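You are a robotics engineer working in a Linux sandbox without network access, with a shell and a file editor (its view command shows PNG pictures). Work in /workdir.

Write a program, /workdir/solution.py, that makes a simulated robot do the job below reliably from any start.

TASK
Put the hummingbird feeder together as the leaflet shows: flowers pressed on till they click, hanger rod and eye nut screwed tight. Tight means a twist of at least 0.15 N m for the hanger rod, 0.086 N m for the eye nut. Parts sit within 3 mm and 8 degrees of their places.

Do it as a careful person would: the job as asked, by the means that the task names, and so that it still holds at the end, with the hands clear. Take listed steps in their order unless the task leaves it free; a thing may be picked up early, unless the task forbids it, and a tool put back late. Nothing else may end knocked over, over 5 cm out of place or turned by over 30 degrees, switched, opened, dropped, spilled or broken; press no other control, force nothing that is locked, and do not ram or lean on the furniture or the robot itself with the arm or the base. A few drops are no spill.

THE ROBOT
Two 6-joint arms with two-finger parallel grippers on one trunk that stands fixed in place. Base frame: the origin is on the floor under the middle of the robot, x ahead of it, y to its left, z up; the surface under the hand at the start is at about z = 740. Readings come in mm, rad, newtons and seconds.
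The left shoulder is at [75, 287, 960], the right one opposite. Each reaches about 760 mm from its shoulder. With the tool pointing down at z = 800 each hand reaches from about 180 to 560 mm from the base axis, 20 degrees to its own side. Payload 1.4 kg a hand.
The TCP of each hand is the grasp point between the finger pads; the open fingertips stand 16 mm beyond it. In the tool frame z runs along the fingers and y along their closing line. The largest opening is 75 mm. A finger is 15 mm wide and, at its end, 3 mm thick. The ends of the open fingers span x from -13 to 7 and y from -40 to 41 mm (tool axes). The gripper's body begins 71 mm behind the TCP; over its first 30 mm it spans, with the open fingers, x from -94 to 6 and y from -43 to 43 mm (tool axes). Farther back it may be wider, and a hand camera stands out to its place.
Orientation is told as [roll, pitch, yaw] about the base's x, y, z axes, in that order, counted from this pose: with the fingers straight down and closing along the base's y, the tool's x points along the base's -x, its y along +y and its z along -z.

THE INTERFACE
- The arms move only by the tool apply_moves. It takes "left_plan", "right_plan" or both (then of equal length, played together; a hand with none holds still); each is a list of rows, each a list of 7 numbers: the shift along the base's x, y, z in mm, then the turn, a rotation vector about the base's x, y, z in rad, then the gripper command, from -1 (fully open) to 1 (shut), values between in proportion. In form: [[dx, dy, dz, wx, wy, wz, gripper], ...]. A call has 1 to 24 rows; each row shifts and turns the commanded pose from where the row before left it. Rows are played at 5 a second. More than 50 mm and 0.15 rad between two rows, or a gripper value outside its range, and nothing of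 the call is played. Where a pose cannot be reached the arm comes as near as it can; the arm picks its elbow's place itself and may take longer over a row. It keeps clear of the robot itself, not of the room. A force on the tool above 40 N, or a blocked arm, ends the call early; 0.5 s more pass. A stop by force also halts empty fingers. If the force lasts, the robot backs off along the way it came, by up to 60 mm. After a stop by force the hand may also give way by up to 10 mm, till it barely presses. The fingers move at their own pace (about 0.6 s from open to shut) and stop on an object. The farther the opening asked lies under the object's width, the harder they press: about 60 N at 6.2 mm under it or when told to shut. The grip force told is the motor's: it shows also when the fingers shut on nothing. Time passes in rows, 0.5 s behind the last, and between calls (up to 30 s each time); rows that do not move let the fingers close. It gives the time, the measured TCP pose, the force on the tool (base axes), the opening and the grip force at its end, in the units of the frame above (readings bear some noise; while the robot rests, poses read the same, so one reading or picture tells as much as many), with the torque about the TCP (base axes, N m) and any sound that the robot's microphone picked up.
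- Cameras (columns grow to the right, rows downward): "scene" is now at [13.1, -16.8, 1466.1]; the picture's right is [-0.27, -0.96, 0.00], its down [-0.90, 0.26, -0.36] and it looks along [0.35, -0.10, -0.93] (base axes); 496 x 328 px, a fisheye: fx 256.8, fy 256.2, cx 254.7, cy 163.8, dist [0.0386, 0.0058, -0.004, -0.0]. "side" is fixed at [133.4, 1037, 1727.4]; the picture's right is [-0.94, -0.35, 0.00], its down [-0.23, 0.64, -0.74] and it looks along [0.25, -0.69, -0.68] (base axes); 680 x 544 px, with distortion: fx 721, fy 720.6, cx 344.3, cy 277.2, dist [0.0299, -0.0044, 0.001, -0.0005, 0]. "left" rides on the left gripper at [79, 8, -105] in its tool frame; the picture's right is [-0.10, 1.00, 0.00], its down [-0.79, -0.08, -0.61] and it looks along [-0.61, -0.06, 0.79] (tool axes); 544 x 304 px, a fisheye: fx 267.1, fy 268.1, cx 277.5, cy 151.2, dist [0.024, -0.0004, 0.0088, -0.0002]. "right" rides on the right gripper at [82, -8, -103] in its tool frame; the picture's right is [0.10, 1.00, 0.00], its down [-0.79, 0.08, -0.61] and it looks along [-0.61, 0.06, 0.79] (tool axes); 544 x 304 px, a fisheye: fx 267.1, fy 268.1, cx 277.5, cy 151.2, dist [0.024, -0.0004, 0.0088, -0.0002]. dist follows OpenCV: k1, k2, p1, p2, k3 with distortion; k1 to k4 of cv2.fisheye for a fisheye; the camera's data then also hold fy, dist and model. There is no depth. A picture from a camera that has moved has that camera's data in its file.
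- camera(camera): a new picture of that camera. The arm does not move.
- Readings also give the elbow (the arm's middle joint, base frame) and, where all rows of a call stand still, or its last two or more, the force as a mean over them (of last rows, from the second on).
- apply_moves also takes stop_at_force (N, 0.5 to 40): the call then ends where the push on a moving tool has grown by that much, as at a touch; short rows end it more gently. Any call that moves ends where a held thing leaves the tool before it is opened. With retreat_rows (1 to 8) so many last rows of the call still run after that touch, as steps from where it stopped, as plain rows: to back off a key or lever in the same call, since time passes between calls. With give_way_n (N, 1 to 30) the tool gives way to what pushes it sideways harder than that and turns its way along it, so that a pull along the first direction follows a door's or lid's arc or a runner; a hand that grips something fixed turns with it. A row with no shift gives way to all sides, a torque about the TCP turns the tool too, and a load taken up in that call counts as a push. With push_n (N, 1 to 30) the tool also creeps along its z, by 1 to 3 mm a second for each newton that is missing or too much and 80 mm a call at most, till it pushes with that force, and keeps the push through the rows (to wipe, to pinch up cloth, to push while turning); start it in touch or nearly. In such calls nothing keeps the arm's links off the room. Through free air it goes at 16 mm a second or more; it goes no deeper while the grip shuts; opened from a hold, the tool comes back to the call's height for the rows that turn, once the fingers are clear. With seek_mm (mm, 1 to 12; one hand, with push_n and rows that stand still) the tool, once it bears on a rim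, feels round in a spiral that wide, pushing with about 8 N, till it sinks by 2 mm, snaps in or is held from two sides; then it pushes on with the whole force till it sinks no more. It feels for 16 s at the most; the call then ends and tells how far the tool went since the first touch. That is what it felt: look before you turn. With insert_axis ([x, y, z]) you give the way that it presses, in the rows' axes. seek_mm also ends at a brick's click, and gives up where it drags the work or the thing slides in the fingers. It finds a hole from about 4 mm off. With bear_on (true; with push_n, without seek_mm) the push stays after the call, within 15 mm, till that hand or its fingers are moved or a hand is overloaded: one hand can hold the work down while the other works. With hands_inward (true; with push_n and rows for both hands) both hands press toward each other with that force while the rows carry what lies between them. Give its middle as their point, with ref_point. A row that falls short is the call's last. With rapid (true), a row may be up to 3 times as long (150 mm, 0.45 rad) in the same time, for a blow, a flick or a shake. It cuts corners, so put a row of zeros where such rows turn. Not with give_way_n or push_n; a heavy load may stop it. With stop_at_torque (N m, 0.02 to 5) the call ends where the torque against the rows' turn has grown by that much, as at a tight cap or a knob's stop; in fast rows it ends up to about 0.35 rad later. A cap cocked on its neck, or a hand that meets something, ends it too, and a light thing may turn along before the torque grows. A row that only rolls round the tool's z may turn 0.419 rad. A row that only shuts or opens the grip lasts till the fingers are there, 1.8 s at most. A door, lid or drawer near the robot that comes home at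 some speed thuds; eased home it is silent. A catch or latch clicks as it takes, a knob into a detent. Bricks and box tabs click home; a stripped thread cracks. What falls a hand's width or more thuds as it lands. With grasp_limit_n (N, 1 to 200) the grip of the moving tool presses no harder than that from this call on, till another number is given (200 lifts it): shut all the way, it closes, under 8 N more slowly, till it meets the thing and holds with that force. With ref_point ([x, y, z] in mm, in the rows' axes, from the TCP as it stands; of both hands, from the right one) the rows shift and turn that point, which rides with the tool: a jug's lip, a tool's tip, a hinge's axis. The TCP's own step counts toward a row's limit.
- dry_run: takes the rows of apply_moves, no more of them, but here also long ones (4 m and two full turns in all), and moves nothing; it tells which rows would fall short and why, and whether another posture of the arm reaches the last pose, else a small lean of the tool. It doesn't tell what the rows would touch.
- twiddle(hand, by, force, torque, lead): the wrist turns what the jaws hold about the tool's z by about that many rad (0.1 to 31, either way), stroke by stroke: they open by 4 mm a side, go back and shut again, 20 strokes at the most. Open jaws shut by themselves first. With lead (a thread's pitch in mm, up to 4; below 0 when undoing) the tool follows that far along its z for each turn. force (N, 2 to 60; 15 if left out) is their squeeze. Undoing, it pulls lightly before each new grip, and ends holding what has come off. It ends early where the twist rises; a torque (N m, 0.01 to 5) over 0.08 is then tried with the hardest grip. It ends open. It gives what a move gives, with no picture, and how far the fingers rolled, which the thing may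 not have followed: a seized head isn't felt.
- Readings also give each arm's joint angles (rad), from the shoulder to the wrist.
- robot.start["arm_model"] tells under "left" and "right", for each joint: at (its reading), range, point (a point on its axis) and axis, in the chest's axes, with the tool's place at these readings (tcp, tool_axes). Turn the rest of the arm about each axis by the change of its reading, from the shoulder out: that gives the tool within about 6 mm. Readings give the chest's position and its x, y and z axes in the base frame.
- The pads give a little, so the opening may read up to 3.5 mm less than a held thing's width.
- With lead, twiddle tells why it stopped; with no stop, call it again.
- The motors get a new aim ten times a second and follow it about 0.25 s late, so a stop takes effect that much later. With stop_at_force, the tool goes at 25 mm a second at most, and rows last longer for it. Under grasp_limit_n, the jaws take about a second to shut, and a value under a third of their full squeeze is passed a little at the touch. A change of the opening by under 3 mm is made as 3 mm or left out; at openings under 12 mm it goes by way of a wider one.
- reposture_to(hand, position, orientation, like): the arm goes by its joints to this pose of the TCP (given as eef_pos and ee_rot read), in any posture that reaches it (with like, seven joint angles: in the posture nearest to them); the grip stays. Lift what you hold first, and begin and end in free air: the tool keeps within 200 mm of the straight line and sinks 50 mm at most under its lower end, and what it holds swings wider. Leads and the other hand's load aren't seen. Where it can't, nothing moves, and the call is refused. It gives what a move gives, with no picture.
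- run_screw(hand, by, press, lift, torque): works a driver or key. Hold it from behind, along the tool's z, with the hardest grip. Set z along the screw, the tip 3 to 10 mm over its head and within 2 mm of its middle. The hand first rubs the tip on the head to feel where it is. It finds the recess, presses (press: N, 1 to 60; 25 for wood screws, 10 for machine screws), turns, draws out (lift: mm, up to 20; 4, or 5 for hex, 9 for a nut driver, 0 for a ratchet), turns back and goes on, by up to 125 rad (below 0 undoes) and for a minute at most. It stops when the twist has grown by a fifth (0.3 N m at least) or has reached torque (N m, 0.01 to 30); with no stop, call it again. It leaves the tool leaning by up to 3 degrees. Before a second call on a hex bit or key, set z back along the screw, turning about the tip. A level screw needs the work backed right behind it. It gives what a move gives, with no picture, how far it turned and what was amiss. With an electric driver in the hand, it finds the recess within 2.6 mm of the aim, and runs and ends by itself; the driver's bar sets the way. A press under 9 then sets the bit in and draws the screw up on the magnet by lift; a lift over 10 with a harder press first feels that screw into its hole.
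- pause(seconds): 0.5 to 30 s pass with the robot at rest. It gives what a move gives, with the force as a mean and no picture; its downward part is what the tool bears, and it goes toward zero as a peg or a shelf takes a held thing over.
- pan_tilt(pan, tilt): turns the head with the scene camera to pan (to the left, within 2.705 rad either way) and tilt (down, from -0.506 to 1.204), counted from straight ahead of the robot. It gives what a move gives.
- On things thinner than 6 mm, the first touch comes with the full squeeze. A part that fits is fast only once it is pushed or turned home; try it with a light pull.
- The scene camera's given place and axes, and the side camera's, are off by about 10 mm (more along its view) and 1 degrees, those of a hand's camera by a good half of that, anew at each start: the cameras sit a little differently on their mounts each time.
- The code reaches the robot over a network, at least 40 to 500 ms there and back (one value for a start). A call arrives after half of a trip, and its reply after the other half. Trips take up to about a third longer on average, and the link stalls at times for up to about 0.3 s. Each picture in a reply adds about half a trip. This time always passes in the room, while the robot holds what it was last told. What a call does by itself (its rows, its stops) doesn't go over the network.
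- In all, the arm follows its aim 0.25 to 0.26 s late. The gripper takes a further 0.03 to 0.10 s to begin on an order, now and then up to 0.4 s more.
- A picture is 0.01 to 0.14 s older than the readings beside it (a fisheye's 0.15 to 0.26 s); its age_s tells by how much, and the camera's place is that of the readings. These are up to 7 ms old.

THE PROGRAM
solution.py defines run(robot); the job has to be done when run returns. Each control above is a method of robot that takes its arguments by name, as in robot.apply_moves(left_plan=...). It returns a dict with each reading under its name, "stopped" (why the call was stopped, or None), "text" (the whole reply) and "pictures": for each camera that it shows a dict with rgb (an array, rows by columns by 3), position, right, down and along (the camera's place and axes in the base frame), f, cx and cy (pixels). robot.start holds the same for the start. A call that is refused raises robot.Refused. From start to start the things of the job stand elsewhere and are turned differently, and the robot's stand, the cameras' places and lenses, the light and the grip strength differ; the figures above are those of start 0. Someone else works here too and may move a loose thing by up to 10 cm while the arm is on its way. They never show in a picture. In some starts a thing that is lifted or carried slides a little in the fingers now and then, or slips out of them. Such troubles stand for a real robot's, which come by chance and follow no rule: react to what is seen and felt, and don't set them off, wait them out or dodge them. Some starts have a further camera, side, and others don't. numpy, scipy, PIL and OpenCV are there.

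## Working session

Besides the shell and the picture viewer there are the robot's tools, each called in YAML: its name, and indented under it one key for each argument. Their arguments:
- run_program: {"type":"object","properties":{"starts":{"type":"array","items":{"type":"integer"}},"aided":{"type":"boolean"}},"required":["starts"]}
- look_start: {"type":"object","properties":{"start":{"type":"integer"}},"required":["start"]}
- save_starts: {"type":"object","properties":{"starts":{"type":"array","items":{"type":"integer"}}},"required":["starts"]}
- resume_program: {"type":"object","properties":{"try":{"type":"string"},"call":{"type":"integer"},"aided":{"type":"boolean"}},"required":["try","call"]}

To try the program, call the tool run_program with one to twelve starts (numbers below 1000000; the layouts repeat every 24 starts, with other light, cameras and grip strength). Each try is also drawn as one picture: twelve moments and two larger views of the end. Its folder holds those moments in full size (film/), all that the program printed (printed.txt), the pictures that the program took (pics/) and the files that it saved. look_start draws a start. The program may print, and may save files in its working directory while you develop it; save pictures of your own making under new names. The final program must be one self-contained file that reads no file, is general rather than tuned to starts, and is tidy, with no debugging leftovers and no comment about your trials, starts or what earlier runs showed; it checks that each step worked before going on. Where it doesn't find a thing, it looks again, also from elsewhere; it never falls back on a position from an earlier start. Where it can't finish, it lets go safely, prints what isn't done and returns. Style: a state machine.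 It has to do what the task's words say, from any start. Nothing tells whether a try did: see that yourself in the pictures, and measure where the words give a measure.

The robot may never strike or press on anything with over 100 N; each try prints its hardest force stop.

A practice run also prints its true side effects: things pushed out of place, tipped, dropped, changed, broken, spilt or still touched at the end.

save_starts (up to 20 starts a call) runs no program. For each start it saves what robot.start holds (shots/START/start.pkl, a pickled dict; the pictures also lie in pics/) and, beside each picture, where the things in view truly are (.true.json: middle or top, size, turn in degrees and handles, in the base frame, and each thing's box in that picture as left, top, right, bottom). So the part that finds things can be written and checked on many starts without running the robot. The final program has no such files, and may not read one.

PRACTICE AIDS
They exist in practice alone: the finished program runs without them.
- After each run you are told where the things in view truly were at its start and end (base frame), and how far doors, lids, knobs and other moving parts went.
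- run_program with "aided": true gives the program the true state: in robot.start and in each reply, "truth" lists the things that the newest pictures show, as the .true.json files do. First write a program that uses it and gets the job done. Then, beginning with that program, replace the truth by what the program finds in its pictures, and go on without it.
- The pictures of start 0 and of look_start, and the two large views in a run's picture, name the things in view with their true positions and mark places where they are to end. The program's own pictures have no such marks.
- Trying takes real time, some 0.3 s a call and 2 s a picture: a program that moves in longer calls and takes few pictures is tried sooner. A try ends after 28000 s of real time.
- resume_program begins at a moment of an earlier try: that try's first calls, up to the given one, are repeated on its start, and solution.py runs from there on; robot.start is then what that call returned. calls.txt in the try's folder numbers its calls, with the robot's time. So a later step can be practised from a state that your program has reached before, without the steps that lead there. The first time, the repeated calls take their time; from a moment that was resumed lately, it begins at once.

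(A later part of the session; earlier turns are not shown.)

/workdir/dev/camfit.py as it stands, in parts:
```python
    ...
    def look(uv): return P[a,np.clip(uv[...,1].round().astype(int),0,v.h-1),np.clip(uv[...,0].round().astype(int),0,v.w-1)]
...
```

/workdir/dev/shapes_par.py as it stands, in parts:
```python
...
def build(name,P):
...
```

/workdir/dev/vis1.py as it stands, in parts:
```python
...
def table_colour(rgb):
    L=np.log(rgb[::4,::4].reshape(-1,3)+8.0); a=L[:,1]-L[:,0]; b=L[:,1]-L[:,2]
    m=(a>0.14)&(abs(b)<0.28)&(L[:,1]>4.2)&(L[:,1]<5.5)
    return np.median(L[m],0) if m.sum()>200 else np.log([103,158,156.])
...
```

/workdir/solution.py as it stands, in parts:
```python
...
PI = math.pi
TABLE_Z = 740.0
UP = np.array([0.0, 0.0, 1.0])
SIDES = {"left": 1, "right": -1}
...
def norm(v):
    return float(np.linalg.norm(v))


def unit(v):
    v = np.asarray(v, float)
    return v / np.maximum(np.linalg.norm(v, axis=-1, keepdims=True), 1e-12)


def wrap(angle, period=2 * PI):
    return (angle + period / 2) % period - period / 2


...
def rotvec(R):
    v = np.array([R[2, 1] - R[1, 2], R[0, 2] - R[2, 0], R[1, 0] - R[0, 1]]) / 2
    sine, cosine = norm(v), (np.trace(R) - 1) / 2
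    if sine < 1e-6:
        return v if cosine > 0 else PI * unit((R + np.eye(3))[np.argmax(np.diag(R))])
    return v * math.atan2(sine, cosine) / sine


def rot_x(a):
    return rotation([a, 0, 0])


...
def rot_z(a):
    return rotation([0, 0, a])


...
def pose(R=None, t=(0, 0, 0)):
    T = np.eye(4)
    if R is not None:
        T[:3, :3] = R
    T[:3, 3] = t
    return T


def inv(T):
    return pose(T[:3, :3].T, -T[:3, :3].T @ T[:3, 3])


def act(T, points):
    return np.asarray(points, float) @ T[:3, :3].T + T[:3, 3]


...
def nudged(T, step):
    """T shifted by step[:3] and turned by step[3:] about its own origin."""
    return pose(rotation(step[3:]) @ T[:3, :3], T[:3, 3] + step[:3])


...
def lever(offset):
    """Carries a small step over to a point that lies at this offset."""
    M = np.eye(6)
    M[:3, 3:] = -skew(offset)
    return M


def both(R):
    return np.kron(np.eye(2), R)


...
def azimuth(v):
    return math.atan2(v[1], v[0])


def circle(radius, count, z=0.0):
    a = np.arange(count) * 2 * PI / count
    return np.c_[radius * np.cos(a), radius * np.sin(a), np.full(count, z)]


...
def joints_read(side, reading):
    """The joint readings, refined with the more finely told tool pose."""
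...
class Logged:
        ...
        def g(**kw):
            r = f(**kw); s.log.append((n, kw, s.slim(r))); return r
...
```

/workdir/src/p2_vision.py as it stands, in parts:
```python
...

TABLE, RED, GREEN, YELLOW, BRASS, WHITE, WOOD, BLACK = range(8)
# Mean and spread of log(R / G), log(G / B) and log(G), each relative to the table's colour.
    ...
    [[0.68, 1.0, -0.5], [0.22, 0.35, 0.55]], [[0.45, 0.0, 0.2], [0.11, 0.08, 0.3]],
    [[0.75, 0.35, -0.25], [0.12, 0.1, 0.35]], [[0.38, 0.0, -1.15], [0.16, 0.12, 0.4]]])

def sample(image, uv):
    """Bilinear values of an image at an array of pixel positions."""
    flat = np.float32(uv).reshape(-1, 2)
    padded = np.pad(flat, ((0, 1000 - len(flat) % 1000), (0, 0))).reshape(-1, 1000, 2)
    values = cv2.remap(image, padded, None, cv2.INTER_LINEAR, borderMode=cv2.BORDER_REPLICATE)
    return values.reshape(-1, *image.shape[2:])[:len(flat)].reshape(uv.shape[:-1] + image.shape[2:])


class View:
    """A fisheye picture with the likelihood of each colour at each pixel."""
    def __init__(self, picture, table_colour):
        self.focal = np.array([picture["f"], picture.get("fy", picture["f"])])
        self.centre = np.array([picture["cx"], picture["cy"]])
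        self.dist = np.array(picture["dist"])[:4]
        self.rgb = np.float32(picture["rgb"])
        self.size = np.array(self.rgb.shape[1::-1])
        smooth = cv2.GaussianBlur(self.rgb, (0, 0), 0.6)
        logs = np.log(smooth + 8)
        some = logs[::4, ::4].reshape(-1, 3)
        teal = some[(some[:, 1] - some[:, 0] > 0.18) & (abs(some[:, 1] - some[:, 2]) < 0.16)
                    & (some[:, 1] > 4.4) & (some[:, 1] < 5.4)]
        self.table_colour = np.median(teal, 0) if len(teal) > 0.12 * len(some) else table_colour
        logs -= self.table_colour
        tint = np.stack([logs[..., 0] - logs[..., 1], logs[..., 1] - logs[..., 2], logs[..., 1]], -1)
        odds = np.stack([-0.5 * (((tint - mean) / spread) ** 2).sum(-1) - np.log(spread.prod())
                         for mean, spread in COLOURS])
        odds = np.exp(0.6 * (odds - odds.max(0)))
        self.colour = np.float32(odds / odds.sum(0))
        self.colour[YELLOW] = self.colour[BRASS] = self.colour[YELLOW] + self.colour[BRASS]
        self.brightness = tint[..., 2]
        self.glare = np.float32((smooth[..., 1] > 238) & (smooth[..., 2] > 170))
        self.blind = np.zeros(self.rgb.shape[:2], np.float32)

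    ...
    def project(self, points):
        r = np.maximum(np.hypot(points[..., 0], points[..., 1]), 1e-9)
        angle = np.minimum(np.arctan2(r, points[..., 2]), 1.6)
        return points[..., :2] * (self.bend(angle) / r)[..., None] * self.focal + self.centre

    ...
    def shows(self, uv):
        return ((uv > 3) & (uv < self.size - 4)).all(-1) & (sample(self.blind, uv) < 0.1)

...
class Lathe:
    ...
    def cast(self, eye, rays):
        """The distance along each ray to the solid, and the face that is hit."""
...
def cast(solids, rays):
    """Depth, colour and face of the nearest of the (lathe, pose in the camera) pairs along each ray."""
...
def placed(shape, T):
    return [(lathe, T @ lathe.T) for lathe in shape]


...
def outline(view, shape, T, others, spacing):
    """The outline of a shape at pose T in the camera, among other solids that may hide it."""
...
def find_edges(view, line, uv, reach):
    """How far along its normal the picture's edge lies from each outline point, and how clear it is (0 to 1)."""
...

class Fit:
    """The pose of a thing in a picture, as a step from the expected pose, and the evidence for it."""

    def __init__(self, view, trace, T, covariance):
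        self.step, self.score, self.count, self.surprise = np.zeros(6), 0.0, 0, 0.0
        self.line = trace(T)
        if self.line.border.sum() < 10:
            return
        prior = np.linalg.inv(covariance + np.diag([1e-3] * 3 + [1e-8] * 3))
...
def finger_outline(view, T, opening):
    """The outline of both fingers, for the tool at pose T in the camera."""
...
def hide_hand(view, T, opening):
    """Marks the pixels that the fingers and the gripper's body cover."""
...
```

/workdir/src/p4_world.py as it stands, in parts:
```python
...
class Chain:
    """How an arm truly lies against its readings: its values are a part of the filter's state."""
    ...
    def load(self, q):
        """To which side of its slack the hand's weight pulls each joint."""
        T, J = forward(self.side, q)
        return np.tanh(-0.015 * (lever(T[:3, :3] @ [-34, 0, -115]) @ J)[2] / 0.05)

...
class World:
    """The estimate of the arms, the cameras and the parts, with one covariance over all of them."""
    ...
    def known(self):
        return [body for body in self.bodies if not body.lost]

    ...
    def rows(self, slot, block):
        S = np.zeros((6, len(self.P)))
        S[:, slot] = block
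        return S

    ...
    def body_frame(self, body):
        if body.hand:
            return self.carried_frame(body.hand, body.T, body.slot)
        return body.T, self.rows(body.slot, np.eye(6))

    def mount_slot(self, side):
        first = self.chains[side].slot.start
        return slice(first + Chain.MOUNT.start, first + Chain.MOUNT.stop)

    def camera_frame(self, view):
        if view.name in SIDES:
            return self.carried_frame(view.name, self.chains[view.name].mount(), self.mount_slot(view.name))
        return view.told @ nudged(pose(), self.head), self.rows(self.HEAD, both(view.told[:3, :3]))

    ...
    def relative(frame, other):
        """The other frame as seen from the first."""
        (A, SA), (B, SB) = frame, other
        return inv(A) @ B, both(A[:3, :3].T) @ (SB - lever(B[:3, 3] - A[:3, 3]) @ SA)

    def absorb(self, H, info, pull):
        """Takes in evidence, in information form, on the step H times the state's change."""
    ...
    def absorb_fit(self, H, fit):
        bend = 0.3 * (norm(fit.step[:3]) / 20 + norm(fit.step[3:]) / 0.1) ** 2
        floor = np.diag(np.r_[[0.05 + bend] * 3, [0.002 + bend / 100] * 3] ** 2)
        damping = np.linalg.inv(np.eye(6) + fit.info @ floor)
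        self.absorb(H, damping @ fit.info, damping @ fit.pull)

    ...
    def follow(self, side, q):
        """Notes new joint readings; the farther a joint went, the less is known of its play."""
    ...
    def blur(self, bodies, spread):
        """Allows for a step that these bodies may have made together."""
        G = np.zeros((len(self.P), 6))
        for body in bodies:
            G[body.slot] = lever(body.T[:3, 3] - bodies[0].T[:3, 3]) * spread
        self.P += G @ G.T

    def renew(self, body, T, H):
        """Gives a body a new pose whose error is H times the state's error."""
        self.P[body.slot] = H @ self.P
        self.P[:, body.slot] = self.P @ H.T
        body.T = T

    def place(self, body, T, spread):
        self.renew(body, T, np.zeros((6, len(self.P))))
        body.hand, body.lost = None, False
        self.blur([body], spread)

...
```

```bash
cd /workdir; cat > src/p5_sight.py <<'E'


# ---------------------------------------------------------------- finding and following the parts

GRID = 4.0
PLANE = np.stack(np.meshgrid(np.arange(-120, 1000, GRID), np.arange(-880, 880, GRID), indexing="ij"), -1)
RESTING = np.array([1, 1, 0, 0, 0, 0])
FIRM = np.array([0, 0, 0.1, 0.002, 0.002, 0])
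GOOD_FIT = 0.5


def table_map(view, camera, image, height):
    """An image seen from straight above, for what lies at this height over the table; 0 where it is hidden."""
    uv = view.project(act(inv(camera), np.dstack([PLANE, np.full(PLANE.shape[:2], TABLE_Z + height)])))
    return sample(image, uv) * view.shows(uv)


def mean_over(image, mask):
    return cv2.filter2D(np.float32(image), -1, np.float32(mask) / mask.sum(), borderType=cv2.BORDER_CONSTANT)


def offsets(extent):
    steps = np.arange(-int(extent / GRID), int(extent / GRID) + 1) * GRID
    return np.stack(np.meshgrid(steps, steps, indexing="ij"), -1)


def band(inner, outer):
    distance = np.linalg.norm(offsets(outer), axis=-1)
    return (distance >= inner) & (distance <= outer)


class Sight:
    """Turns pictures into knowledge of the world."""

    def __init__(self, world):
        self.world = world
        self.table_colour = dict.fromkeys(("scene", *SIDES), np.log([103.0, 148.0, 147.0]))

    def view(self, name, picture, opening=None):
        view = View(picture, self.table_colour[name])
        view.name, self.table_colour[name] = name, view.table_colour
        if name not in SIDES:
            view.told = pose(np.array([picture[axis] for axis in ("right", "down", "along")]).T, picture["position"])
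            self.world.P[World.HEAD, World.HEAD] += np.diag([1.0] * 3 + [0.002 ** 2] * 3)
        elif opening is not None:
            hide_hand(view, inv(self.world.chains[name].mount()), opening)
        return view

    def locate_camera(self, view, opening):
        """Finds the camera's place on the hand from the empty fingers."""
        world, side = self.world, view.name
        still = np.zeros((6, len(world.P)))
        mount = world.chains[side].mount(), world.rows(world.mount_slot(side), np.eye(6))
        T, H = world.relative(mount, (pose(), still))
        fit = Fit(view, lambda now: finger_outline(view, now, opening), T, H @ world.P @ H.T)
        if fit.score > GOOD_FIT:
            world.absorb(H, fit.info, fit.pull)
        return fit.score > GOOD_FIT

    def around(self, camera, body, T):
        """The solids of the other parts that may overlap this one in the picture."""
        centre, solids = act(T, body.kind.middle), []
        for other in self.world.known():
            M = inv(camera) @ self.world.pose(other)
            middle = act(M, other.kind.middle)
            room = body.kind.span / norm(centre) + other.kind.span / norm(middle)
            if other is not body and norm(unit(middle) - unit(centre)) < 1.3 * room:
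                solids += placed(other.shape(norm(middle) < 330), M)
        return solids

    def fit(self, view, camera, body, T, covariance):
        distance = norm(act(T, body.kind.middle))
        spacing = max(2 * distance / view.focal[0], body.kind.radius / 14)
        shape, others = body.shape(distance < 330 or body.kind is not FLOWER), self.around(camera, body, T)
        return Fit(view, lambda now: outline(view, shape, now, others, spacing), T, covariance)

    def observe(self, view, body, doubt=None):
        """Fits a part near where it is expected, with this further doubt, and learns from it if it is there."""
        world = self.world
        camera = world.camera_frame(view)
        T, H = world.relative(camera, world.body_frame(body))
        further = np.zeros((6, 6)) if doubt is None else H[:, body.slot] * doubt
        fit = self.fit(view, camera[0], body, T, H @ world.P @ H.T + further @ further.T)
        if fit.score < GOOD_FIT or fit.surprise > 5.5:
            return False
        if doubt is not None:
            world.blur([body], doubt)
        world.absorb_fit(H, fit)
        distance = norm(act(T, body.kind.middle))
        body.sure |= distance < 320 and fit.count > 25
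        if body.kind.period and not body.turn_known and distance < (230 if body.kind is FLOWER else 380):
            self.find_turn(view, body)
        return True

    def find_turn(self, view, body):
        """Tries all turns of a part's spokes, pegs or petals against the picture."""
        kind, camera = body.kind, self.world.camera_frame(view)[0]
        T = inv(camera) @ self.world.pose(body)
        pixel = norm(T[:3, 3]) / view.focal[0]
        count = int(kind.period * 0.75 * kind.radius / (1.6 * pixel)) + 3
        details = [lathe for lathe in kind.full if norm(lathe.T[:2, 3]) > 1]
        others = self.around(camera, body, T) + placed([lathe for lathe in kind.full if lathe not in details], T)
        scores = np.zeros(count)
        for k in range(count):
            turned = T @ pose(rot_z(kind.period * k / count))
            line = outline(view, details, turned, others, 2.5 * pixel)
            if len(line.points) > 15:
                offset, clear = find_edges(view, line, view.project(act(turned, line.points)), 1.6)
                scores[k] = np.mean(clear * np.exp(-0.5 * offset ** 2))
        if scores.max() > max(0.1, 1.6 * np.median(scores)):
            body.T = body.T @ pose(rot_z(kind.period * scores.argmax() / count))
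            body.turn_known = True
            self.world.blur([body], np.r_[0, 0, 0, abs(body.T[:3, 2]) * kind.period / count])
            self.observe(view, body)

    def track(self, view, first=()):
        """Follows the given parts, then the others that are near enough; returns those that were seen."""
        world = self.world
        eye = inv(world.camera_frame(view)[0])
        sizes = {}
        for body in world.known():
            middle = act(eye @ world.pose(body), body.kind.middle)
            size = view.focal[0] * body.kind.span / norm(middle)
            inside = (abs(view.project(middle) - view.size / 2) < view.size / 2 + size).all()
            if inside and (body in first or size > 11 or view.name not in SIDES):
                sizes[body] = size * (1 + body.sure) * (1 + 2 * (body in first))
        return [body for body in sorted(sizes, key=sizes.get, reverse=True) if self.observe(view, body)]

    def seeds(self, view, camera, kind):
        """Places on the table that have this part's colour and size."""
        height = 12 if kind.radius < 30 else min(20, 0.6 * kind.height)
        own = table_map(view, camera, view.colour[kind.colour], height)
        ground = table_map(view, camera, view.colour[TABLE] + view.colour[WOOD] * (kind.colour != WHITE)
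                           + view.glare * (kind.colour != WHITE), height)
        patch = band(66, 96) if kind is RING else band(0, 0.9 * kind.radius)
        rim = band(1.2 * kind.radius + 4, 1.2 * kind.radius + 24)
        match = (mean_over(own, patch) - 0.6 * mean_over(own, rim)) * (mean_over(ground, rim) > 0.35)
        peaks = (match > 0.12) & (match == cv2.dilate(match, np.uint8(band(0, max(22, kind.radius)))))
        return PLANE[peaks][np.argsort(-match[peaks])[:12]]

    def guesses(self, view, camera, body, spot, rests):
        """The score, pose and rest of a part for each way in which it may lie at this spot."""
        kind, found = body.kind, []
        for rest in rests:
            tilt, height = kind.rests[rest]
            lying = abs(math.sin(tilt)) > 0.5
            turns = np.arange(12 if lying else 4 if kind is NUT else 1) * PI / (6 if lying else 4)
            for turn in turns:
                R = rot_z(turn) @ rot_x(tilt)
                core = R @ UP * (12 if kind is ROD else 0.4 * kind.height)
                T = pose(R, [spot[0] - core[0], spot[1] - core[1], TABLE_Z + height + 5 * body.socketed])
                G = both(camera[:3, :3].T) @ lever(-core) * [5, 5, 0.3, 0.01, 0.01, 0.2 * (len(turns) > 1)]
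                G = np.c_[G, lever((inv(camera) @ T)[:3, 3]) * self.camera_doubt(view)]
                fit = self.fit(view, camera, body, inv(camera) @ T, G @ G.T)
                seen = camera @ nudged(inv(camera) @ T, fit.step)
                turned = rot_z(rotvec(seen[:3, :3] @ R.T)[2]) @ R
                found.append((fit.score * min(1, fit.count / 14), pose(turned, [*seen[:2, 3], T[2, 3]]), rest))
        return found

    def camera_doubt(self, view):
        """How far off, at most, the camera's distance and tilt may make a part look."""
        H = self.world.camera_frame(view)[1]
        spread = np.sqrt(np.diag(H @ self.world.P @ H.T))
        return np.r_[0, 0, spread[2] + 0.5, 0, 0, 0]

    def search(self, view, bodies, any_rest=False):
        """Looks all over the picture for lost parts; returns those that were found."""
        world, camera = self.world, self.world.camera_frame(view)[0]
        options = []
        for kind, body in {body.kind: body for body in bodies}.items():
            body.turn_known = kind is NUT
            rests = range(len(kind.rests)) if any_rest else [body.rest]
            for spot in self.seeds(view, camera, kind):
                if not self.taken(spot, kind):
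                    options.append((*max(self.guesses(view, camera, body, spot, rests), key=lambda g: g[0]), kind))
        found = []
        for score, T, rest, kind in sorted(options, key=lambda option: -option[0]):
            body = next((b for b in bodies if b.kind is kind and b.lost), None)
            if body and score > GOOD_FIT and not self.taken(act(T, kind.middle)[:2], kind):
                lying = abs(T[2, 2]) < 0.5
                world.place(body, T, 25 * RESTING + FIRM * (1 + 20 * lying) + np.r_[np.zeros(5), 0.2 * (lying or kind is NUT)])
                body.rest, body.sure, body.turn_known = rest, False, kind is NUT
                body.lost = not self.observe(view, body)
                found += [body] * (not body.lost)
        return found

    def taken(self, spot, kind):
        for other in self.world.known():
            gap = norm(act(self.world.pose(other), other.kind.middle)[:2] - spot)
            if not other.hand and gap < max(22, 0.8 * min(kind.radius, other.kind.radius) + 0.5 * other.kind.radius):
                return True
        return False
E
cat > dev/build.py <<'E'
import glob,sys
def source(upto='z'): return ''.join(open(f).read() for f in sorted(glob.glob('/workdir/src/p*.py')) if f.split('/')[-1][:2]<=upto)
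def module(upto='z'):
    open('/tmp/sol.py','w').write(source(upto)); sys.path.insert(0,'/tmp'); import sol; return sol
if __name__=='__main__':
    open('/workdir/solution.py','w').write(source()+''.join(open('/workdir/dev/'+f).read() for f in sys.argv[1:]))
E
cat > dev/t_survey.py <<'E'
import sys,time; import build; build.module('p5'); from sol import *; from replay import *
np.set_printoptions(precision=1,suppress=True,linewidth=170)
NAME={'nectar dish':DISH,'perch ring':RING,'feeder cover':COVER,'rain guard':GUARD,'ant moat':MOAT,'feeding flower':FLOWER,'hanger rod':ROD,'eye nut':NUT}
def errs(w,truth):
    o=[]
    for b in w.bodies:
        if b.lost: o.append(b.kind.name[:4]+':LOST'); continue
        c=act(b.T,b.kind.middle); t=min((t for t in truth if NAME.get(t['name']) is b.kind),key=lambda t:norm(c[:2]-t['centre'][:2])); e=c[:2]-t['centre'][:2]
        o.append(f"{b.kind.name.split()[-1][:4]}:{e[0]:.0f},{e[1]:.0f}"+(f"/{np.degrees(wrap(azimuth(b.T[:3,0])-np.radians(t['yaw'])+{COVER:.32,FLOWER:-.94}.get(b.kind,0),b.kind.period if b.kind is not NUT else 2*PI)):.0f}" if b.turn_known else ''))
    return ' '.join(o)
def draw(view,lines,scale=2):
    im=cv2.resize(np.uint8(view.rgb[:,:,::-1]),None,fx=scale,fy=scale,interpolation=cv2.INTER_CUBIC)
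    for uv,ok in lines:
        for p,k in zip(uv,ok): cv2.circle(im,tuple(int(x) for x in np.round(((p+0.5)*scale-0.5)*16)),14,(255,0,255) if k>.3 else (255,128,0),-1,cv2.LINE_AA,4)
    return im
if __name__=='__main__':
  V=len(sys.argv)==2
  for st in sys.argv[1:]:
    L=load(f'/workdir/runs/011_start{st}'); w=World(L[0][2]); S=Sight(w); last=L[0][2]; truth=L[-1][2]['truth']; n=0; t0=time.time(); cnt=[]
    for b in w.bodies: b.rest=int(b.kind is NUT); b.socketed=b.kind is ROD
    oldfit=Sight.fit; FL=[]
    def f(self,view,cam,body,T,C):
        r=oldfit(self,view,cam,body,T,C); FL.append((body,r,T)); return r
    Sight.fit=f
    for name,kw,r in L[1:]:
        if name!='camera':
            last=r
            for s in SIDES: w.follow(s,joints_read(s,r))
            continue
        c=kw['camera']; p=pic(r['pictures'][c]); n+=1; FL.clear(); t1=time.time()
        if n<=4:
            ok=S.locate_camera(S.view(c,p),last[c+'_gripper_width'])
            if V or not ok: print(c,'mount',ok,w.chains[c].x[Chain.MOUNT]*[1,1,1,1e3,1e3,1e3])
            continue
        v=S.view(c,p,last.get(c+'_gripper_width')); seen=S.track(v); k=len(FL); lost=[b for b in w.bodies if b.lost]
        if lost: S.search(v,lost)
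        cnt.append(f'{len(seen)}/{sum(r.count>0 for b,r,T in FL[:k])}')
        if V: print(c,f'{time.time()-t1:.1f}s',' '.join(f'{b.kind.name.split()[-1][:4]}:{r.score:.2f}/{r.surprise:.1f}' for b,r,T in FL[:k]),'\n    ',errs(w,truth))
        if n==6 and not V: print(st,'head',errs(w,truth))
    Sight.fit=oldfit
    print(st,f'{time.time()-t0:.0f}s',errs(w,truth),*cnt)
E
cd dev; python t_survey.py 25
```

```text
left mount True [  0.5   5.6  -0.6 -11.    3.   -5.9]
left mount True [  0.5   4.9  -1.1 -14.    2.7 -10.4]
right mount True [ 0.9  0.  12.9 -5.2  3.5 -9.8]
right mount True [ 0.5  0.2 12.3 -4.6  6.8 -9. ]
scene 2.3s  
     dish:-2,15 ring:-6,13 cove:1,11 flow:1,21 flow:10,20 flow:5,19 flow:5,15 flow:3,16 hang:LOST guar:-10,13 moat:-3,20 nut:-46,245/89
scene 0.2s ring:0.84/0.9 dish:0.87/0.4 cove:0.97/0.6 guar:0.97/0.6 nut:0.44/0.4 moat:0.95/0.7 flow:0.88/0.1 flow:0.90/0.4 flow:0.95/0.4 flow:0.98/0.4 flow:0.97/0.2 
     dish:-4,14 ring:-9,11 cove:-2,9 flow:0,20 flow:10,17 flow:4,16 flow:3,12 flow:2,14 hang:LOST guar:-14,11 moat:-4,18 nut:-50,244/89
left 0.2s ring:0.81/2.3 guar:0.89/1.7 dish:0.78/0.9 cove:0.98/0.2 nut:0.00/0.0 
     dish:-3,10 ring:-6,8 cove:-1,7 flow:1,15 flow:7,13 flow:3,12 flow:3,9 flow:2,10 hang:LOST guar:-10,8 moat:-3,13 nut:-46,239/89
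left 0.4s ring:0.81/2.4 ring:0.82/0.8 dish:0.77/2.2 guar:0.88/3.6 nut:0.41/1.3 moat:0.67/0.9 
     dish:-1,10 ring:-5,8/1 cove:0,6 flow:2,14 flow:10,11 flow:5,11 flow:4,8 flow:3,9 rod:-48,-28 guar:-10,8 moat:-2,13 nut:-45,239/89
left 0.2s ring:0.81/1.6 dish:0.76/2.3 cove:0.96/1.7 cove:0.92/0.4 moat:0.83/0.6 
     dish:-1,9 ring:-4,8/1 cove:0,6/2 flow:2,13 flow:9,10 flow:5,10 flow:4,8 flow:3,9 rod:-47,-29 guar:-8,7 moat:-2,12 nut:-44,238/89
left 0.1s dish:0.79/0.4 ring:0.85/1.3 cove:0.94/1.0 rod:0.14/1.6 moat:0.78/1.5 nut:0.75/1.4 flow:0.88/1.1 flow:0.87/0.2 
     dish:-1,9 ring:-4,8/1 cove:0,6/2 flow:3,13 flow:9,10 flow:5,10 flow:4,8 flow:3,9 rod:-47,-29 guar:-9,7 moat:-1,12 nut:-44,239/91
right 0.1s dish:0.78/2.5 cove:0.94/1.6 ring:0.91/0.9 rod:0.03/0.1 
     dish:-1,10 ring:-4,8/1 cove:1,6/2 flow:3,14 flow:10,11 flow:6,11 flow:4,8 flow:3,9 rod:-48,-28 guar:-9,8 moat:-1,13 nut:-45,240/91
right 0.1s dish:0.88/2.0 moat:0.84/2.2 flow:0.77/0.3 flow:0.86/1.0 
     dish:-1,10 ring:-4,9/1 cove:1,6/2 flow:4,14 flow:11,11 flow:6,11 flow:5,8 flow:4,10 rod:-48,-28 guar:-10,8 moat:-1,14 nut:-45,241/91
right 0.1s cove:0.93/1.7 dish:0.77/2.0 ring:0.89/0.7 guar:0.97/1.4 flow:0.80/1.7 rod:0.02/0.0 flow:0.74/0.8 moat:0.80/0.9 
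     dish:-1,10 ring:-4,9/1 cove:1,7/2 flow:3,14 flow:10,11 flow:5,11 flow:4,9 flow:3,10 rod:-47,-28 guar:-9,8 moat:-1,13 nut:-44,240/91
right 0.1s cove:0.97/2.0 dish:0.79/0.7 ring:0.84/1.5 guar:0.00/0.0 flow:0.77/0.6 rod:0.01/0.0 moat:0.77/1.2 flow:0.80/0.5 nut:0.70/1.0 
     dish:-1,10 ring:-4,9/1 cove:1,7/2 flow:3,14 flow:10,11 flow:5,11 flow:4,9 flow:4,10 rod:-47,-28 guar:-9,8 moat:-1,13 nut:-46,240/92
25 4s dish:-1,10 ring:-4,9/1 cove:1,7/2 flow:3,14 flow:10,11 flow:5,11 flow:4,9 flow:4,10 rod:-47,-28 guar:-9,8 moat:-1,13 nut:-46,240/92 0/0 10/11 4/4 4/6 4/5 7/8 3/4 4/4 7/8 7/8
```

```bash
cd /workdir/dev; cat > t_brass.py <<'E'
from t_survey import *
ims=[]
for st in sys.argv[1:]:
    L=load(f'/workdir/runs/011_start{st}'); w=World(L[0][2]); S=Sight(w); truth=L[-1][2]['truth']
    for b in w.bodies: b.rest=int(b.kind is NUT); b.socketed=b.kind is ROD; b.turn_known=b.kind is NUT
    p=[r['pictures']['scene'] for n,k,r in L[1:] if 'scene' in r.get('pictures',{})][int(st=='43')]; v=S.view('scene',pic(p)); cam=w.camera_frame(v)[0]; o=[]
    for spot in S.seeds(v,cam,ROD):
        t=min(truth,key=lambda t:norm(spot-t['centre'][:2])); d=norm(spot-t['centre'][:2])
        o.append((t['name'].split()[-1][:3] if d<45 else '???')+':'+'/'.join(f"{100*max(g[0] for g in S.guesses(v,cam,b,spot,[b.rest])):.0f}" for b in (w.bodies[3],w.bodies[8],w.bodies[11])))
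    print(st,*sorted(o))
    for nm in ('hanger rod','eye nut'):
        t=[t for t in truth if t['name']==nm][0]; u=v.project(act(inv(cam),t['centre'])).astype(int); c=lambda a:cv2.resize(cv2.getRectSubPix(a,(44,44),(int(u[0]),int(u[1]))),None,fx=4,fy=4,interpolation=cv2.INTER_NEAREST)
        ims.append(np.vstack([c(np.uint8(v.rgb[:,:,::-1])),c(np.uint8(255*np.dstack([v.colour[WOOD],v.colour[BRASS],v.colour[BLACK]+v.colour[GREEN]])))]))
cv2.imwrite('/tmp/m.png',np.vstack([np.hstack(ims[i:i+8]) for i in range(0,len(ims),8)]))
E
rm -f /tmp/m.png; python t_brass.py 25 28 31 33 35 37 40 42 43 45 46 47
```

```text
25 ???:13/0/27 ???:21/0/27 ???:23/0/35 ???:34/5/25 ???:50/10/41 flo:88/25/48 flo:92/28/38 flo:96/20/40 flo:98/18/53 flo:99/19/50 nut:49/10/38 rod:78/41/56
28 ???:11/0/34 ???:14/0/29 ???:20/0/35 ???:21/0/34 ???:25/10/35 flo:90/20/45 flo:90/25/34 flo:94/20/42 flo:97/21/48 flo:98/26/50 nut:81/23/57 rod:81/44/43
31 ???:11/0/30 ???:22/2/34 ???:45/6/24 ???:49/10/34 ???:8/0/28 flo:89/28/40 flo:94/28/44 flo:95/21/38 flo:96/21/38 flo:99/24/37 nut:79/20/36 rod:79/32/55
33 ???:78/2/51 flo:91/27/43 flo:93/29/37 flo:94/18/54 flo:94/22/41 flo:97/19/44 nut:31/16/17 nut:67/3/65 rod:26/5/21 rod:74/41/70
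35 ???:14/11/9 ???:38/7/40 flo:25/12/30 flo:86/20/39 flo:88/14/50 flo:93/27/41 nut:67/7/39 rod:79/44/61
37 ???:16/0/37 ???:22/2/40 ???:24/1/36 ???:25/0/37 ???:30/0/38 flo:95/16/53 flo:96/29/42 flo:98/18/65 flo:98/20/50 flo:99/20/52 nut:73/22/35 rod:70/38/58
40 ???:13/0/26 ???:34/4/40 ???:36/7/38 ???:45/7/41 ???:7/1/24 flo:94/23/42 flo:94/27/40 flo:97/26/38 flo:97/26/40 flo:99/26/42 nut:63/3/51 rod:79/34/59
42 ???:0/3/16 ???:14/2/18 ???:16/0/24 ???:22/3/16 ???:50/5/34 flo:95/20/47 flo:95/21/39 flo:96/25/40 flo:97/22/48 flo:98/18/61 nut:72/21/32 rod:82/42/61
43 ???:0/1/0 ???:36/13/22 ???:38/5/46 ???:4/1/3 ???:8/3/23 flo:60/11/40 flo:78/24/42 flo:89/38/36 flo:91/26/36 flo:98/16/58 nut:55/20/44 rod:70/37/68
45 ???:18/1/31 ???:23/20/26 ???:24/5/23 ???:29/2/26 ???:6/0/15 flo:95/20/42 flo:95/32/44 flo:96/23/42 flo:98/22/40 flo:99/16/54 nut:67/12/34 rod:66/36/56
46 ???:0/0/0 ???:0/3/0 ???:15/2/15 ???:27/0/19 ???:30/1/24 flo:62/26/51 flo:78/24/40 flo:79/19/40 flo:82/21/38 flo:91/29/40 nut:49/22/48 rod:53/36/47
47 ???:11/0/22 ???:11/0/23 ???:12/0/25 ???:6/1/21 ???:7/0/19 flo:89/25/44 flo:89/26/44 flo:96/18/48 flo:96/27/46 flo:98/27/43 nut:72/8/44 rod:67/24/58
```

View /tmp/m.png

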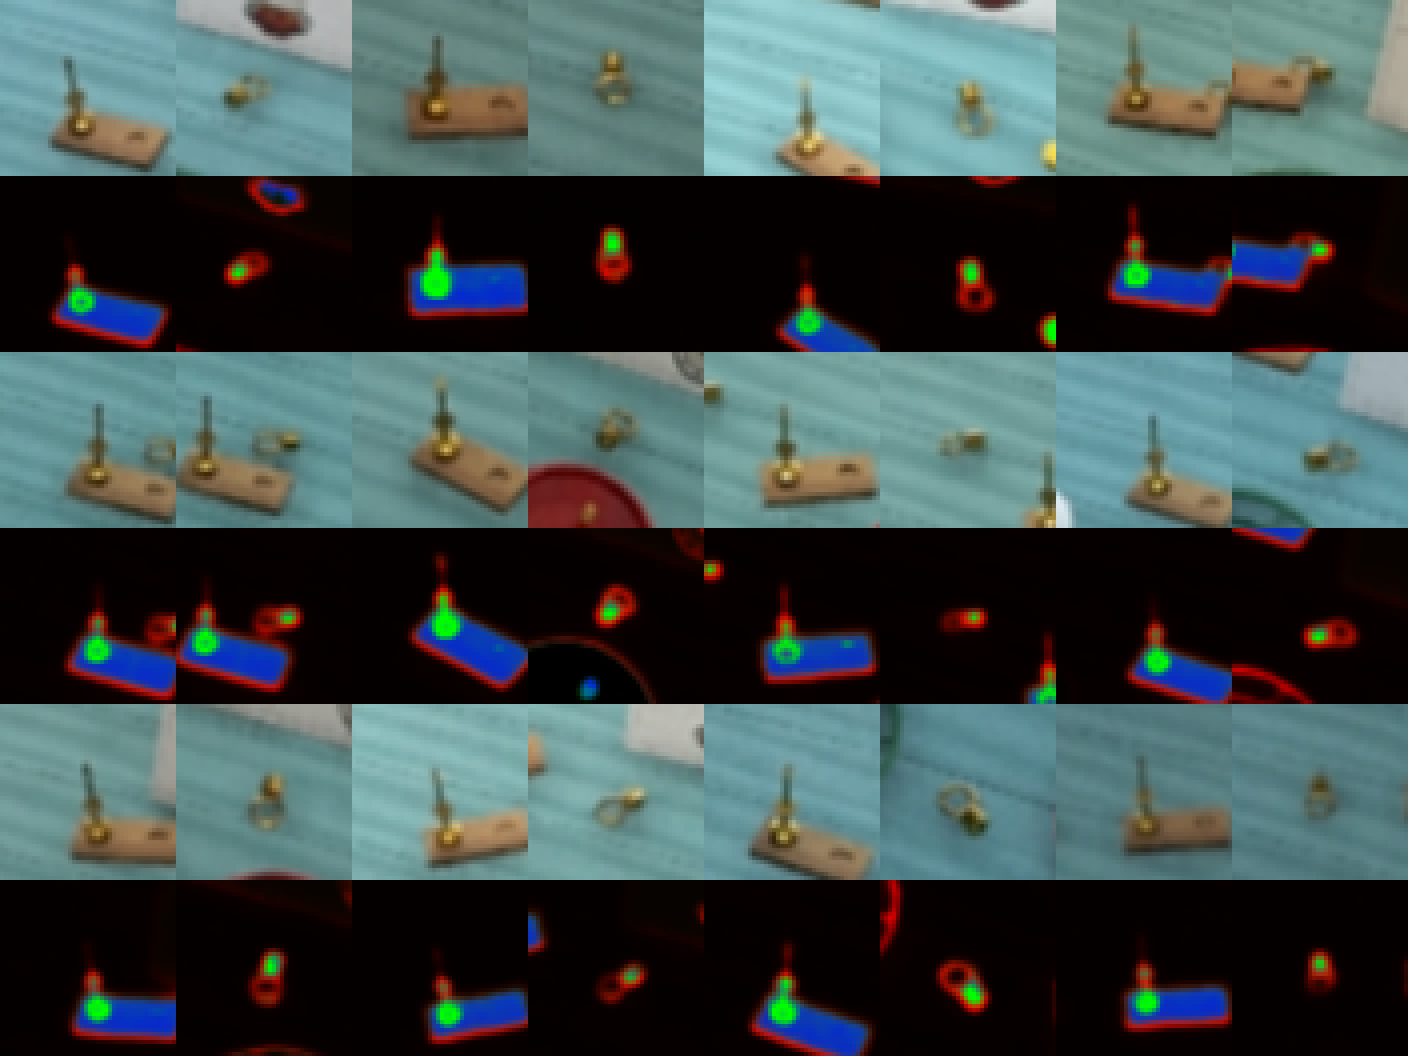

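```bash
cd /workdir; python - <<'E'
import re
s=open('src/p2_vision.py').read()
s=s.replace("WOOD, BLACK = range(8)","WOOD, BLACK, THIN_BRASS = range(9)")
s=s.replace("[[0.38, 0.0, -1.15], [0.16, 0.12, 0.4]]])","[[0.38, 0.0, -1.15], [0.16, 0.12, 0.4]],\n    [[0.26, 0.33, -0.25], [0.12, 0.14, 0.4]]])")
s=s.replace("""        self.colour[YELLOW] = self.colour[BRASS] = self.colour[YELLOW] + self.colour[BRASS]
""","""        self.colour[BRASS] += self.colour[YELLOW] + self.colour[THIN_BRASS] * np.clip(tint[..., 1] / 0.6, 0, 1)
        self.colour[YELLOW] = self.colour[BRASS]
""")
s=s.replace("""class Fit:""",'''def overlap(view, shape, T, others, kind):
    """How well a shape covers the patch of its colour in the picture (0 to 1), and how bright that patch is."""
    middle = act(T, kind.middle)
    half = 1.25 * view.focal[0] * kind.span / norm(middle) + 2
    uv = view.project(middle) + np.stack(np.meshgrid(*[np.linspace(-half, half, 56)] * 2), -1)
    rays = view.rays(uv).reshape(-1, 3)
    depth, colour, _ = (v.reshape(56, 56) for v in cast(placed(shape, T), rays))
    free = view.shows(uv) & (cast(others, rays)[0].reshape(56, 56) >= depth)
    due = cv2.GaussianBlur(np.float32(colour == kind.colour), (0, 0), 0.3 + 20 / half) * free
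    free = free * cv2.dilate(np.float32(due > 0.1), np.ones((15, 15), np.uint8)) * (1 - 0.8 * sample(view.glare, uv))
    seen = sample(view.colour[kind.colour], uv)
    shared = np.minimum(due, seen) * free
    return (shared.sum() / max((np.maximum(due, seen) * free).sum(), 1e-6),
            (shared * sample(view.brightness, uv)).sum() / max(shared.sum(), 1e-6))


class Fit:''')
open('src/p2_vision.py','w').write(s)
s=open('src/p5_sight.py').read()
s=s.replace("""                seen = camera @ nudged(inv(camera) @ T, fit.step)
""","""                seen = camera @ nudged(inv(camera) @ T, fit.step)
                cover, bright = overlap(view, body.shape(), inv(camera) @ seen, self.around(camera, body, inv(camera) @ seen), kind)
""").replace("T[2, 3]]), rest))","T[2, 3]]), rest, cover, bright))")
open('src/p5_sight.py','w').write(s)
s=open('dev/t_brass.py').read()
s=s.replace("""f"{100*max(g[0] for g in S.guesses(v,cam,b,spot,[b.rest])):.0f}" for""","""'%.0f,%.0f'%(100*g[0],100*g[3])+('(%.1f)'%g[4] if b.kind is FLOWER else '') for""").replace("w.bodies[11])))","w.bodies[11]) for g in [max(S.guesses(v,cam,b,spot,[b.rest]),key=lambda g:g[0]+g[3])]))")
s=s.replace("print(st,*sorted(o))","o=sorted(o); print(st,*[x for x in o if x[0]=='?'][-2:],*[x for x in o if x[0]=='f'][::4],*[x for x in o if x[0] in 'nr'])")
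open('dev/t_brass.py','w').write(s)
E
cd dev; python t_brass.py 25 28 31 33 35 37 40 42 43 45 46 47
```

```text
25 ???:45,34(-0.2)/10,16/36,32 ???:46,31(-0.3)/9,30/39,30 flo:88,89(0.1)/25,50/47,48 flo:99,88(0.0)/19,42/53,61 nut:66,42(-0.4)/12,23/54,44 rod:78,52(-0.5)/41,44/58,47
28 ???:22,23(-0.6)/11,23/36,31 ???:26,32(-0.2)/0,23/38,26 flo:90,79(0.2)/20,51/42,63 flo:98,82(-0.0)/26,47/38,51 nut:80,64(-0.1)/23,35/72,67 rod:80,49(-0.4)/48,47/50,45
31 ???:47,35(-0.2)/8,17/36,31 ???:61,29(-0.2)/5,25/44,28 flo:89,78(0.0)/28,46/40,43 flo:99,81(0.1)/24,43/38,52 nut:80,60(-0.3)/22,27/54,63 rod:75,50(-0.3)/42,41/58,46
33 ???:30,23(-0.4)/9,18/54,28 ???:83,33(-0.4)/5,12/48,37 flo:90,83(0.1)/33,57/46,46 flo:97,79(0.0)/20,45/49,62 nut:39,20(-0.5)/14,22/35,26 nut:74,48(-0.5)/14,24/67,49 rod:23,23(-0.6)/8,20/27,25 rod:73,51(-0.5)/45,47/63,50
35 ???:21,30(-0.5)/9,19/19,20 ???:39,35(-0.2)/16,23/28,27 flo:28,20(0.1)/3,7/12,18 flo:93,74(0.1)/29,43/42,36 nut:71,58(-0.4)/12,20/45,34 rod:72,21(-0.6)/45,45/58,8
37 ???:32,31(-0.3)/0,22/43,29 ???:56,29(-0.2)/7,16/32,33 flo:95,87(0.0)/16,40/51,62 flo:99,84(0.0)/21,46/47,61 nut:86,50(-0.5)/30,32/66,51 rod:66,46(-0.3)/57,50/58,48
40 ???:46,33(-0.3)/0,27/45,31 ???:56,33(-0.4)/9,25/48,13 flo:97,78(0.0)/24,46/41,55 flo:99,88(0.0)/26,47/42,57 nut:66,41(-0.4)/5,19/62,35 rod:78,40(-0.3)/40,41/62,46
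42 ???:32,31(-0.2)/0,22/32,26 ???:57,29(-0.2)/4,14/41,34 flo:95,89(0.0)/22,45/41,58 flo:98,86(0.0)/18,39/61,61 nut:72,40(-0.5)/23,21/48,41 rod:82,53(-0.4)/45,47/59,53
43 ???:34,34(-0.2)/5,14/37,34 ???:42,18(-0.6)/13,29/39,32 flo:68,52(-0.1)/12,21/36,35 flo:98,70(0.1)/16,41/59,65 nut:58,71(-0.3)/20,27/59,37 rod:70,40(-0.4)/38,46/67,25
45 ???:35,0(0.0)/0,25/28,0 ???:44,29(-0.3)/13,25/42,29 flo:95,88(0.1)/20,45/50,47 flo:99,80(0.0)/16,33/59,58 nut:55,40(-0.4)/14,19/31,32 rod:55,0(0.0)/40,47/52,0
46 ???:31,0(0.0)/5,25/16,10 ???:32,32(-0.1)/5,16/65,10 flo:63,45(0.1)/25,51/49,0 flo:93,68(-0.0)/28,48/35,34 nut:69,39(-0.6)/22,29/66,0 rod:50,0(0.0)/40,54/47,0
47 ???:25,32(-0.2)/0,24/40,29 ???:72,32(-0.2)/6,10/50,32 flo:89,89(0.1)/25,40/36,59 flo:98,89(0.0)/27,48/40,54 nut:76,70(-0.3)/14,29/55,55 rod:67,50(-0.4)/30,45/59,40
```

```bash
cd /workdir; python - <<'E'
s=open('src/p5_sight.py').read()
a=s.index("    def seeds("); b=s.index("    def taken(")
s=s[:a]+'''    def seeds(self, view, camera, body):
        """Places on the table, within the arms' reach, that have this part's colour and size."""
        kind = body.kind
        height = 12 if kind.radius < 30 else min(20, 0.6 * kind.height)
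        own, wood, ground = (table_map(view, camera, image, height) for image in (
            view.colour[kind.colour], view.colour[WOOD], view.colour[TABLE] + view.glare * (kind.colour != WHITE)))
        patch = band(66, 96) if kind is RING else band(0, 0.9 * min(kind.radius, 13 if kind is NUT else 99))
        rim = band(1.2 * kind.radius + 4, 1.2 * kind.radius + 24)
        match = (mean_over(own, patch) - 0.6 * mean_over(own, rim)) * (mean_over(ground + wood, rim) > 0.35)
        on_wood = mean_over(wood, band(12, 24))
        match *= (on_wood > 0.25) if body.socketed else (on_wood < 0.25) & (mean_over(wood, patch) < 0.12)
        match *= np.hypot(PLANE[..., 0] - 60, abs(PLANE[..., 1]) - 300) < 840
        peaks = (match > 0.12) & (match == cv2.dilate(match, np.uint8(band(0, max(22, kind.radius)))))
        return PLANE[peaks][np.argsort(-match[peaks])[:10]]

    def guess(self, view, camera, body, spot, rest, turn):
        """The score and pose of a part if it lies in this way at about this spot."""
        kind, eye = body.kind, inv(camera)
        tilt, height = kind.rests[rest]
        R = rot_z(turn) @ rot_x(tilt)
        core = R @ UP * 12
        T = eye @ pose(R, [spot[0] - core[0], spot[1] - core[1], TABLE_Z + height + 5 * body.socketed])
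        H = self.world.camera_frame(view)[1][2]
        G = both(eye[:3, :3]) @ lever(-core) * [5, 5, 0.5 + math.sqrt(H @ self.world.P @ H), 0.01, 0.01, 0.2]
        fit = self.fit(view, camera, body, T, G @ G.T)
        T = nudged(T, fit.step)
        covered, brightness = overlap(view, body.shape(), T, self.around(camera, body, T), kind)
        score = (fit.score * min(1, fit.count / 14) + covered) / 2
        if kind is FLOWER:
            score *= np.clip(1.15 + 2 * brightness, 0.55, 1)
        seen = camera @ T
        R = rot_z(rotvec(seen[:3, :3] @ R.T)[2]) @ R
        return score, pose(R, [*seen[:2, 3], TABLE_Z + height + 5 * body.socketed]), rest

    def search(self, view, bodies, any_rest=False):
        """Looks all over the picture for lost parts; returns those that were found."""
        world, camera = self.world, self.world.camera_frame(view)[0]
        options = []
        for kind, body in {body.kind: body for body in bodies}.items():
            body.turn_known = kind is NUT
            ways = [(rest, k * PI / 6) for rest in (range(len(kind.rests)) if any_rest else [body.rest])
                    for k in range(12 if abs(math.sin(kind.rests[rest][0])) > 0.5 else 6 if kind is NUT else 1)]
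            for spot in self.seeds(view, camera, body):
                near = norm(camera[:3, 3] - [*spot, TABLE_Z]) < 380
                if not self.taken(spot, kind) and (near or all(norm(spot - s) > 25 for s in self.disproved)):
                    score, T, rest = max((self.guess(view, camera, body, spot, *way) for way in ways), key=lambda g: g[0])
                    if score > (0.5 if near or kind.colour != BRASS else 0.33):
                        options.append((score, T, rest, kind))
        found = []
        for _, T, rest, kind in sorted(options, key=lambda option: -option[0]):
            body = next((b for b in bodies if b.kind is kind and b.lost), None)
            if body and not self.taken(act(T, kind.middle)[:2], kind):
                world.place(body, T, 25 * RESTING + FIRM + np.r_[np.zeros(5), 0.2 * (rest > 0 or kind is NUT)])
                if abs(T[2, 2]) < 0.5:
                    world.blur([body], np.r_[0, 0, 0.3, 0.01, 0.01, 0])
                    world.blur_along(body, np.r_[0, 0, 0, 0.1 * T[:3, 2]])
                body.rest, body.sure, body.turn_known = rest, False, kind is NUT
                self.observe(view, body, need=0.25)
                found.append(body)
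        return found

'''+s[b:]
s=s.replace("def observe(self, view, body, doubt=None):","def observe(self, view, body, doubt=None, need=GOOD_FIT):").replace("if fit.score < GOOD_FIT or","if fit.score < need or")
s=s.replace("        self.table_colour = dict.f","        self.disproved = []\n        self.table_colour = dict.f")
open('src/p5_sight.py','w').write(s)
s=open('src/p4_world.py').read()
s=s.replace('''    def renew(''','''    def blur_along(self, body, step):
        self.P[body.slot, body.slot] += np.outer(step, step)

    def renew(''')
open('src/p4_world.py','w').write(s)
E
cd dev; python t_survey.py 25 28 31 33 35 37 40 42 43 45 46 47 | sed 's/flow:/f/g'
```

```text
25 head dish:LOST ring:-10,9 cove:188,67 f-4,18 f4,19 f-1,16 f-0,13 f-2,13 rod:-41,-7 guar:-13,8 moat:-7,15 nut:-69,-715/-9
25 4s dish:-194,-64 ring:-3,7/0 cove:195,65 f2,11 f7,10 f3,9 f3,7 f3,8 rod:-28,-9 guar:-6,6 moat:-1,10 nut:-69,-715/-9 0/0 8/10 2/3 3/6 2/3 4/7 2/4 4/5 5/7 4/6
28 head dish:3,5 ring:-1,4 cove:6,5 f8,4 f5,7 f4,8 f7,3 f5,8 rod:-36,-6 guar:-3,6 moat:7,4 nut:-1,7/5
28 4s dish:1,6 ring:-2,5/1 cove:4,7/1 f6,6 f2,8 f1,10 f5,5 f2,10 rod:-39,-5 guar:-7,5 moat:7,6 nut:-5,9/2 0/0 11/12 5/6 4/6 3/4 5/6 6/7 5/6 4/5 6/7
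31 head dish:-0,-5 ring:1,-6 cove:-2,-5 f-2,-5 f-2,-6 f-2,-4 f-2,-5 f-1,-4 rod:-43,-30 guar:4,-5 moat:-4,-4 nut:140,267/147
31 4s dish:1,-5 ring:3,-6/-1 cove:-1,-5/-1 f-0,-6 f-1,-6 f-1,-4 f-1,-5 f-0,-4 rod:-48,-30 guar:5,-5 moat:-2,-4 nut:141,267/147 0/0 10/12 4/5 5/7 3/3 6/8 7/8 4/5 3/3 5/5
33 head dish:1,7 ring:-1,6 cove:3,7 f4,9 f2,5 f2,9 f5,6 f3,4 rod:-33,-8 guar:-2,7 moat:3,6 nut:-64,-573/-99
33 4s dish:1,6 ring:-1,6/1 cove:2,5/-4 f4,7 f1,4 f2,8 f4,5 f2,3 rod:-5,6 guar:-3,6 moat:3,4 nut:-80,-569/-98 0/0 10/11 4/4 4/5 5/5 8/9 6/7 3/4 7/7 6/6
left mount False [-4.6  7.9  5.8  0.6 -9.4 -3.1]
35 head dish:-1,-3 ring:1,-5 cove:-0,-5 f-1,-4 f-1,-5 f-1,-6 f-3,-5 f60,487 rod:-40,-24 guar:4,-3 ant :LOST nut:-51,38/-173
35 4s dish:1,-3 ring:3,-5/-1 cove:1,-5 f-0,-3 f-0,-5 f-0,-6 f-1,-5 f62,487 rod:-37,-24 guar:6,-2 moat:-4,-3 nut:-49,38/-173 0/0 8/10 3/5 3/6 3/3 4/6 4/4 4/4 4/4 5/5
37 head dish:-1,1 ring:-2,1 cove:0,1 f0,1 f-0,2 f0,1 f-0,1 f1,2 rod:-35,-18 guar:0,2 moat:-1,2 nut:-1,1/-3
37 3s dish:-1,0 ring:-1,1/-0 cove:0,1/1 f0,1 f-0,0 f-0,1 f-0,1 f1,0 rod:-35,-19 guar:1,1 moat:-0,1 nut:-2,1/-1 0/0 11/12 4/5 3/5 3/3 5/7 6/7 4/4 5/5 4/5
40 head dish:-283,-467 ring:-6,-1 cove:268,479 f-4,1 f-5,2 f-4,3 f-4,3 f-3,2 rod:-45,-23 guar:-5,1 moat:-4,2 nut:-51,-119/-79
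40 3s dish:-277,-467 ring:-8,4/1 cove:282,480 f-4,4 f-3,7 f-0,6 f0,5 f1,4 rod:-48,-17 guar:-10,6 moat:-1,4 nut:-54,-112/-79 0/0 8/11 3/7 3/6 2/4 4/8 3/5 1/3 1/2 2/7
42 head dish:LOST ring:-3,-7 cove:90,172 f-7,-2 f-8,-3 f-10,-3 f-7,-4 f-8,-3 rod:-47,-34 guar:0,-8 moat:-10,-5 nut:130,159/83
42 4s dish:LOST ring:-0,-7/-1 cove:99,178 f-7,-5 f-9,-7 f-11,-7 f-7,-8 f-8,-6 rod:-51,-38 guar:4,-8 moat:-10,-8 nut:132,158/82 0/0 8/11 2/4 3/6 1/2 2/5 3/5 6/6 2/3 4/5
43 head dish:-6,-5 ring:-5,-7 cove:-7,-3 f-11,-4 f-8,-1 f-8,-4 f-8,-1 fLOST rod:-41,0 guar:0,-8 ant :LOST nut:-9,-7/5
43 5s dish:-7,-7 ring:-3,-10/-1 cove:-8,-5/-1 f-13,-7 f-9,-3 f-9,-7 f-10,-4 fLOST rod:-40,-3 guar:1,-10 moat:338,541 nut:-7,-10/0 0/0 8/10 4/4 2/3 4/4 5/5 6/7 5/7 2/4 4/5
45 head dish:LOST ring:-6,-4 cove:226,100 f-5,1 f-7,4 f-7,3 f-9,4 f-10,3 rod:-37,-24 guar:-5,-4 moat:-7,7 nut:-2,174/-138
45 4s dish:LOST ring:1,-2/-1 cove:231,98 f-1,-2 f-2,-2 f-2,-2 f-3,-2 f-3,-3 rod:-29,-24 guar:3,-2 moat:-3,-0 nut:4,181/-123 0/0 8/10 2/4 2/4 1/2 5/7 2/4 4/4 3/4 6/9
46 head dish:-3,3 ring:-5,2 cove:0,5 f1,2 f-0,4 f-1,4 f-2,4 f-1,3 rod:-46,-8 guar:-4,3 moat:-2,4 nut:-5,3/9
46 4s dish:-3,2 ring:-5,1/1 cove:-1,2 f-1,0 f-2,2 f-2,2 f-3,3 f-3,2 rod:-46,-9 guar:-5,3 moat:-2,2 nut:-3,1/1 0/0 11/12 5/5 3/4 2/2 7/7 7/7 6/6 4/4 7/7
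47 head dish:-0,1 ring:-2,0 cove:1,0 f2,1 f1,1 f1,2 f1,2 f1,2 rod:-45,-22 guar:-0,2 moat:-0,2 nut:56,-95/-149
47 4s dish:0,1 ring:-0,1/0 cove:2,1/-8 f2,2 f1,2 f1,3 f1,2 f1,2 rod:-50,-26 guar:-0,2 moat:1,2 nut:56,-93/-152 0/0 10/11 5/5 7/8 4/4 7/8 4/6 3/3 4/4 7/7
```

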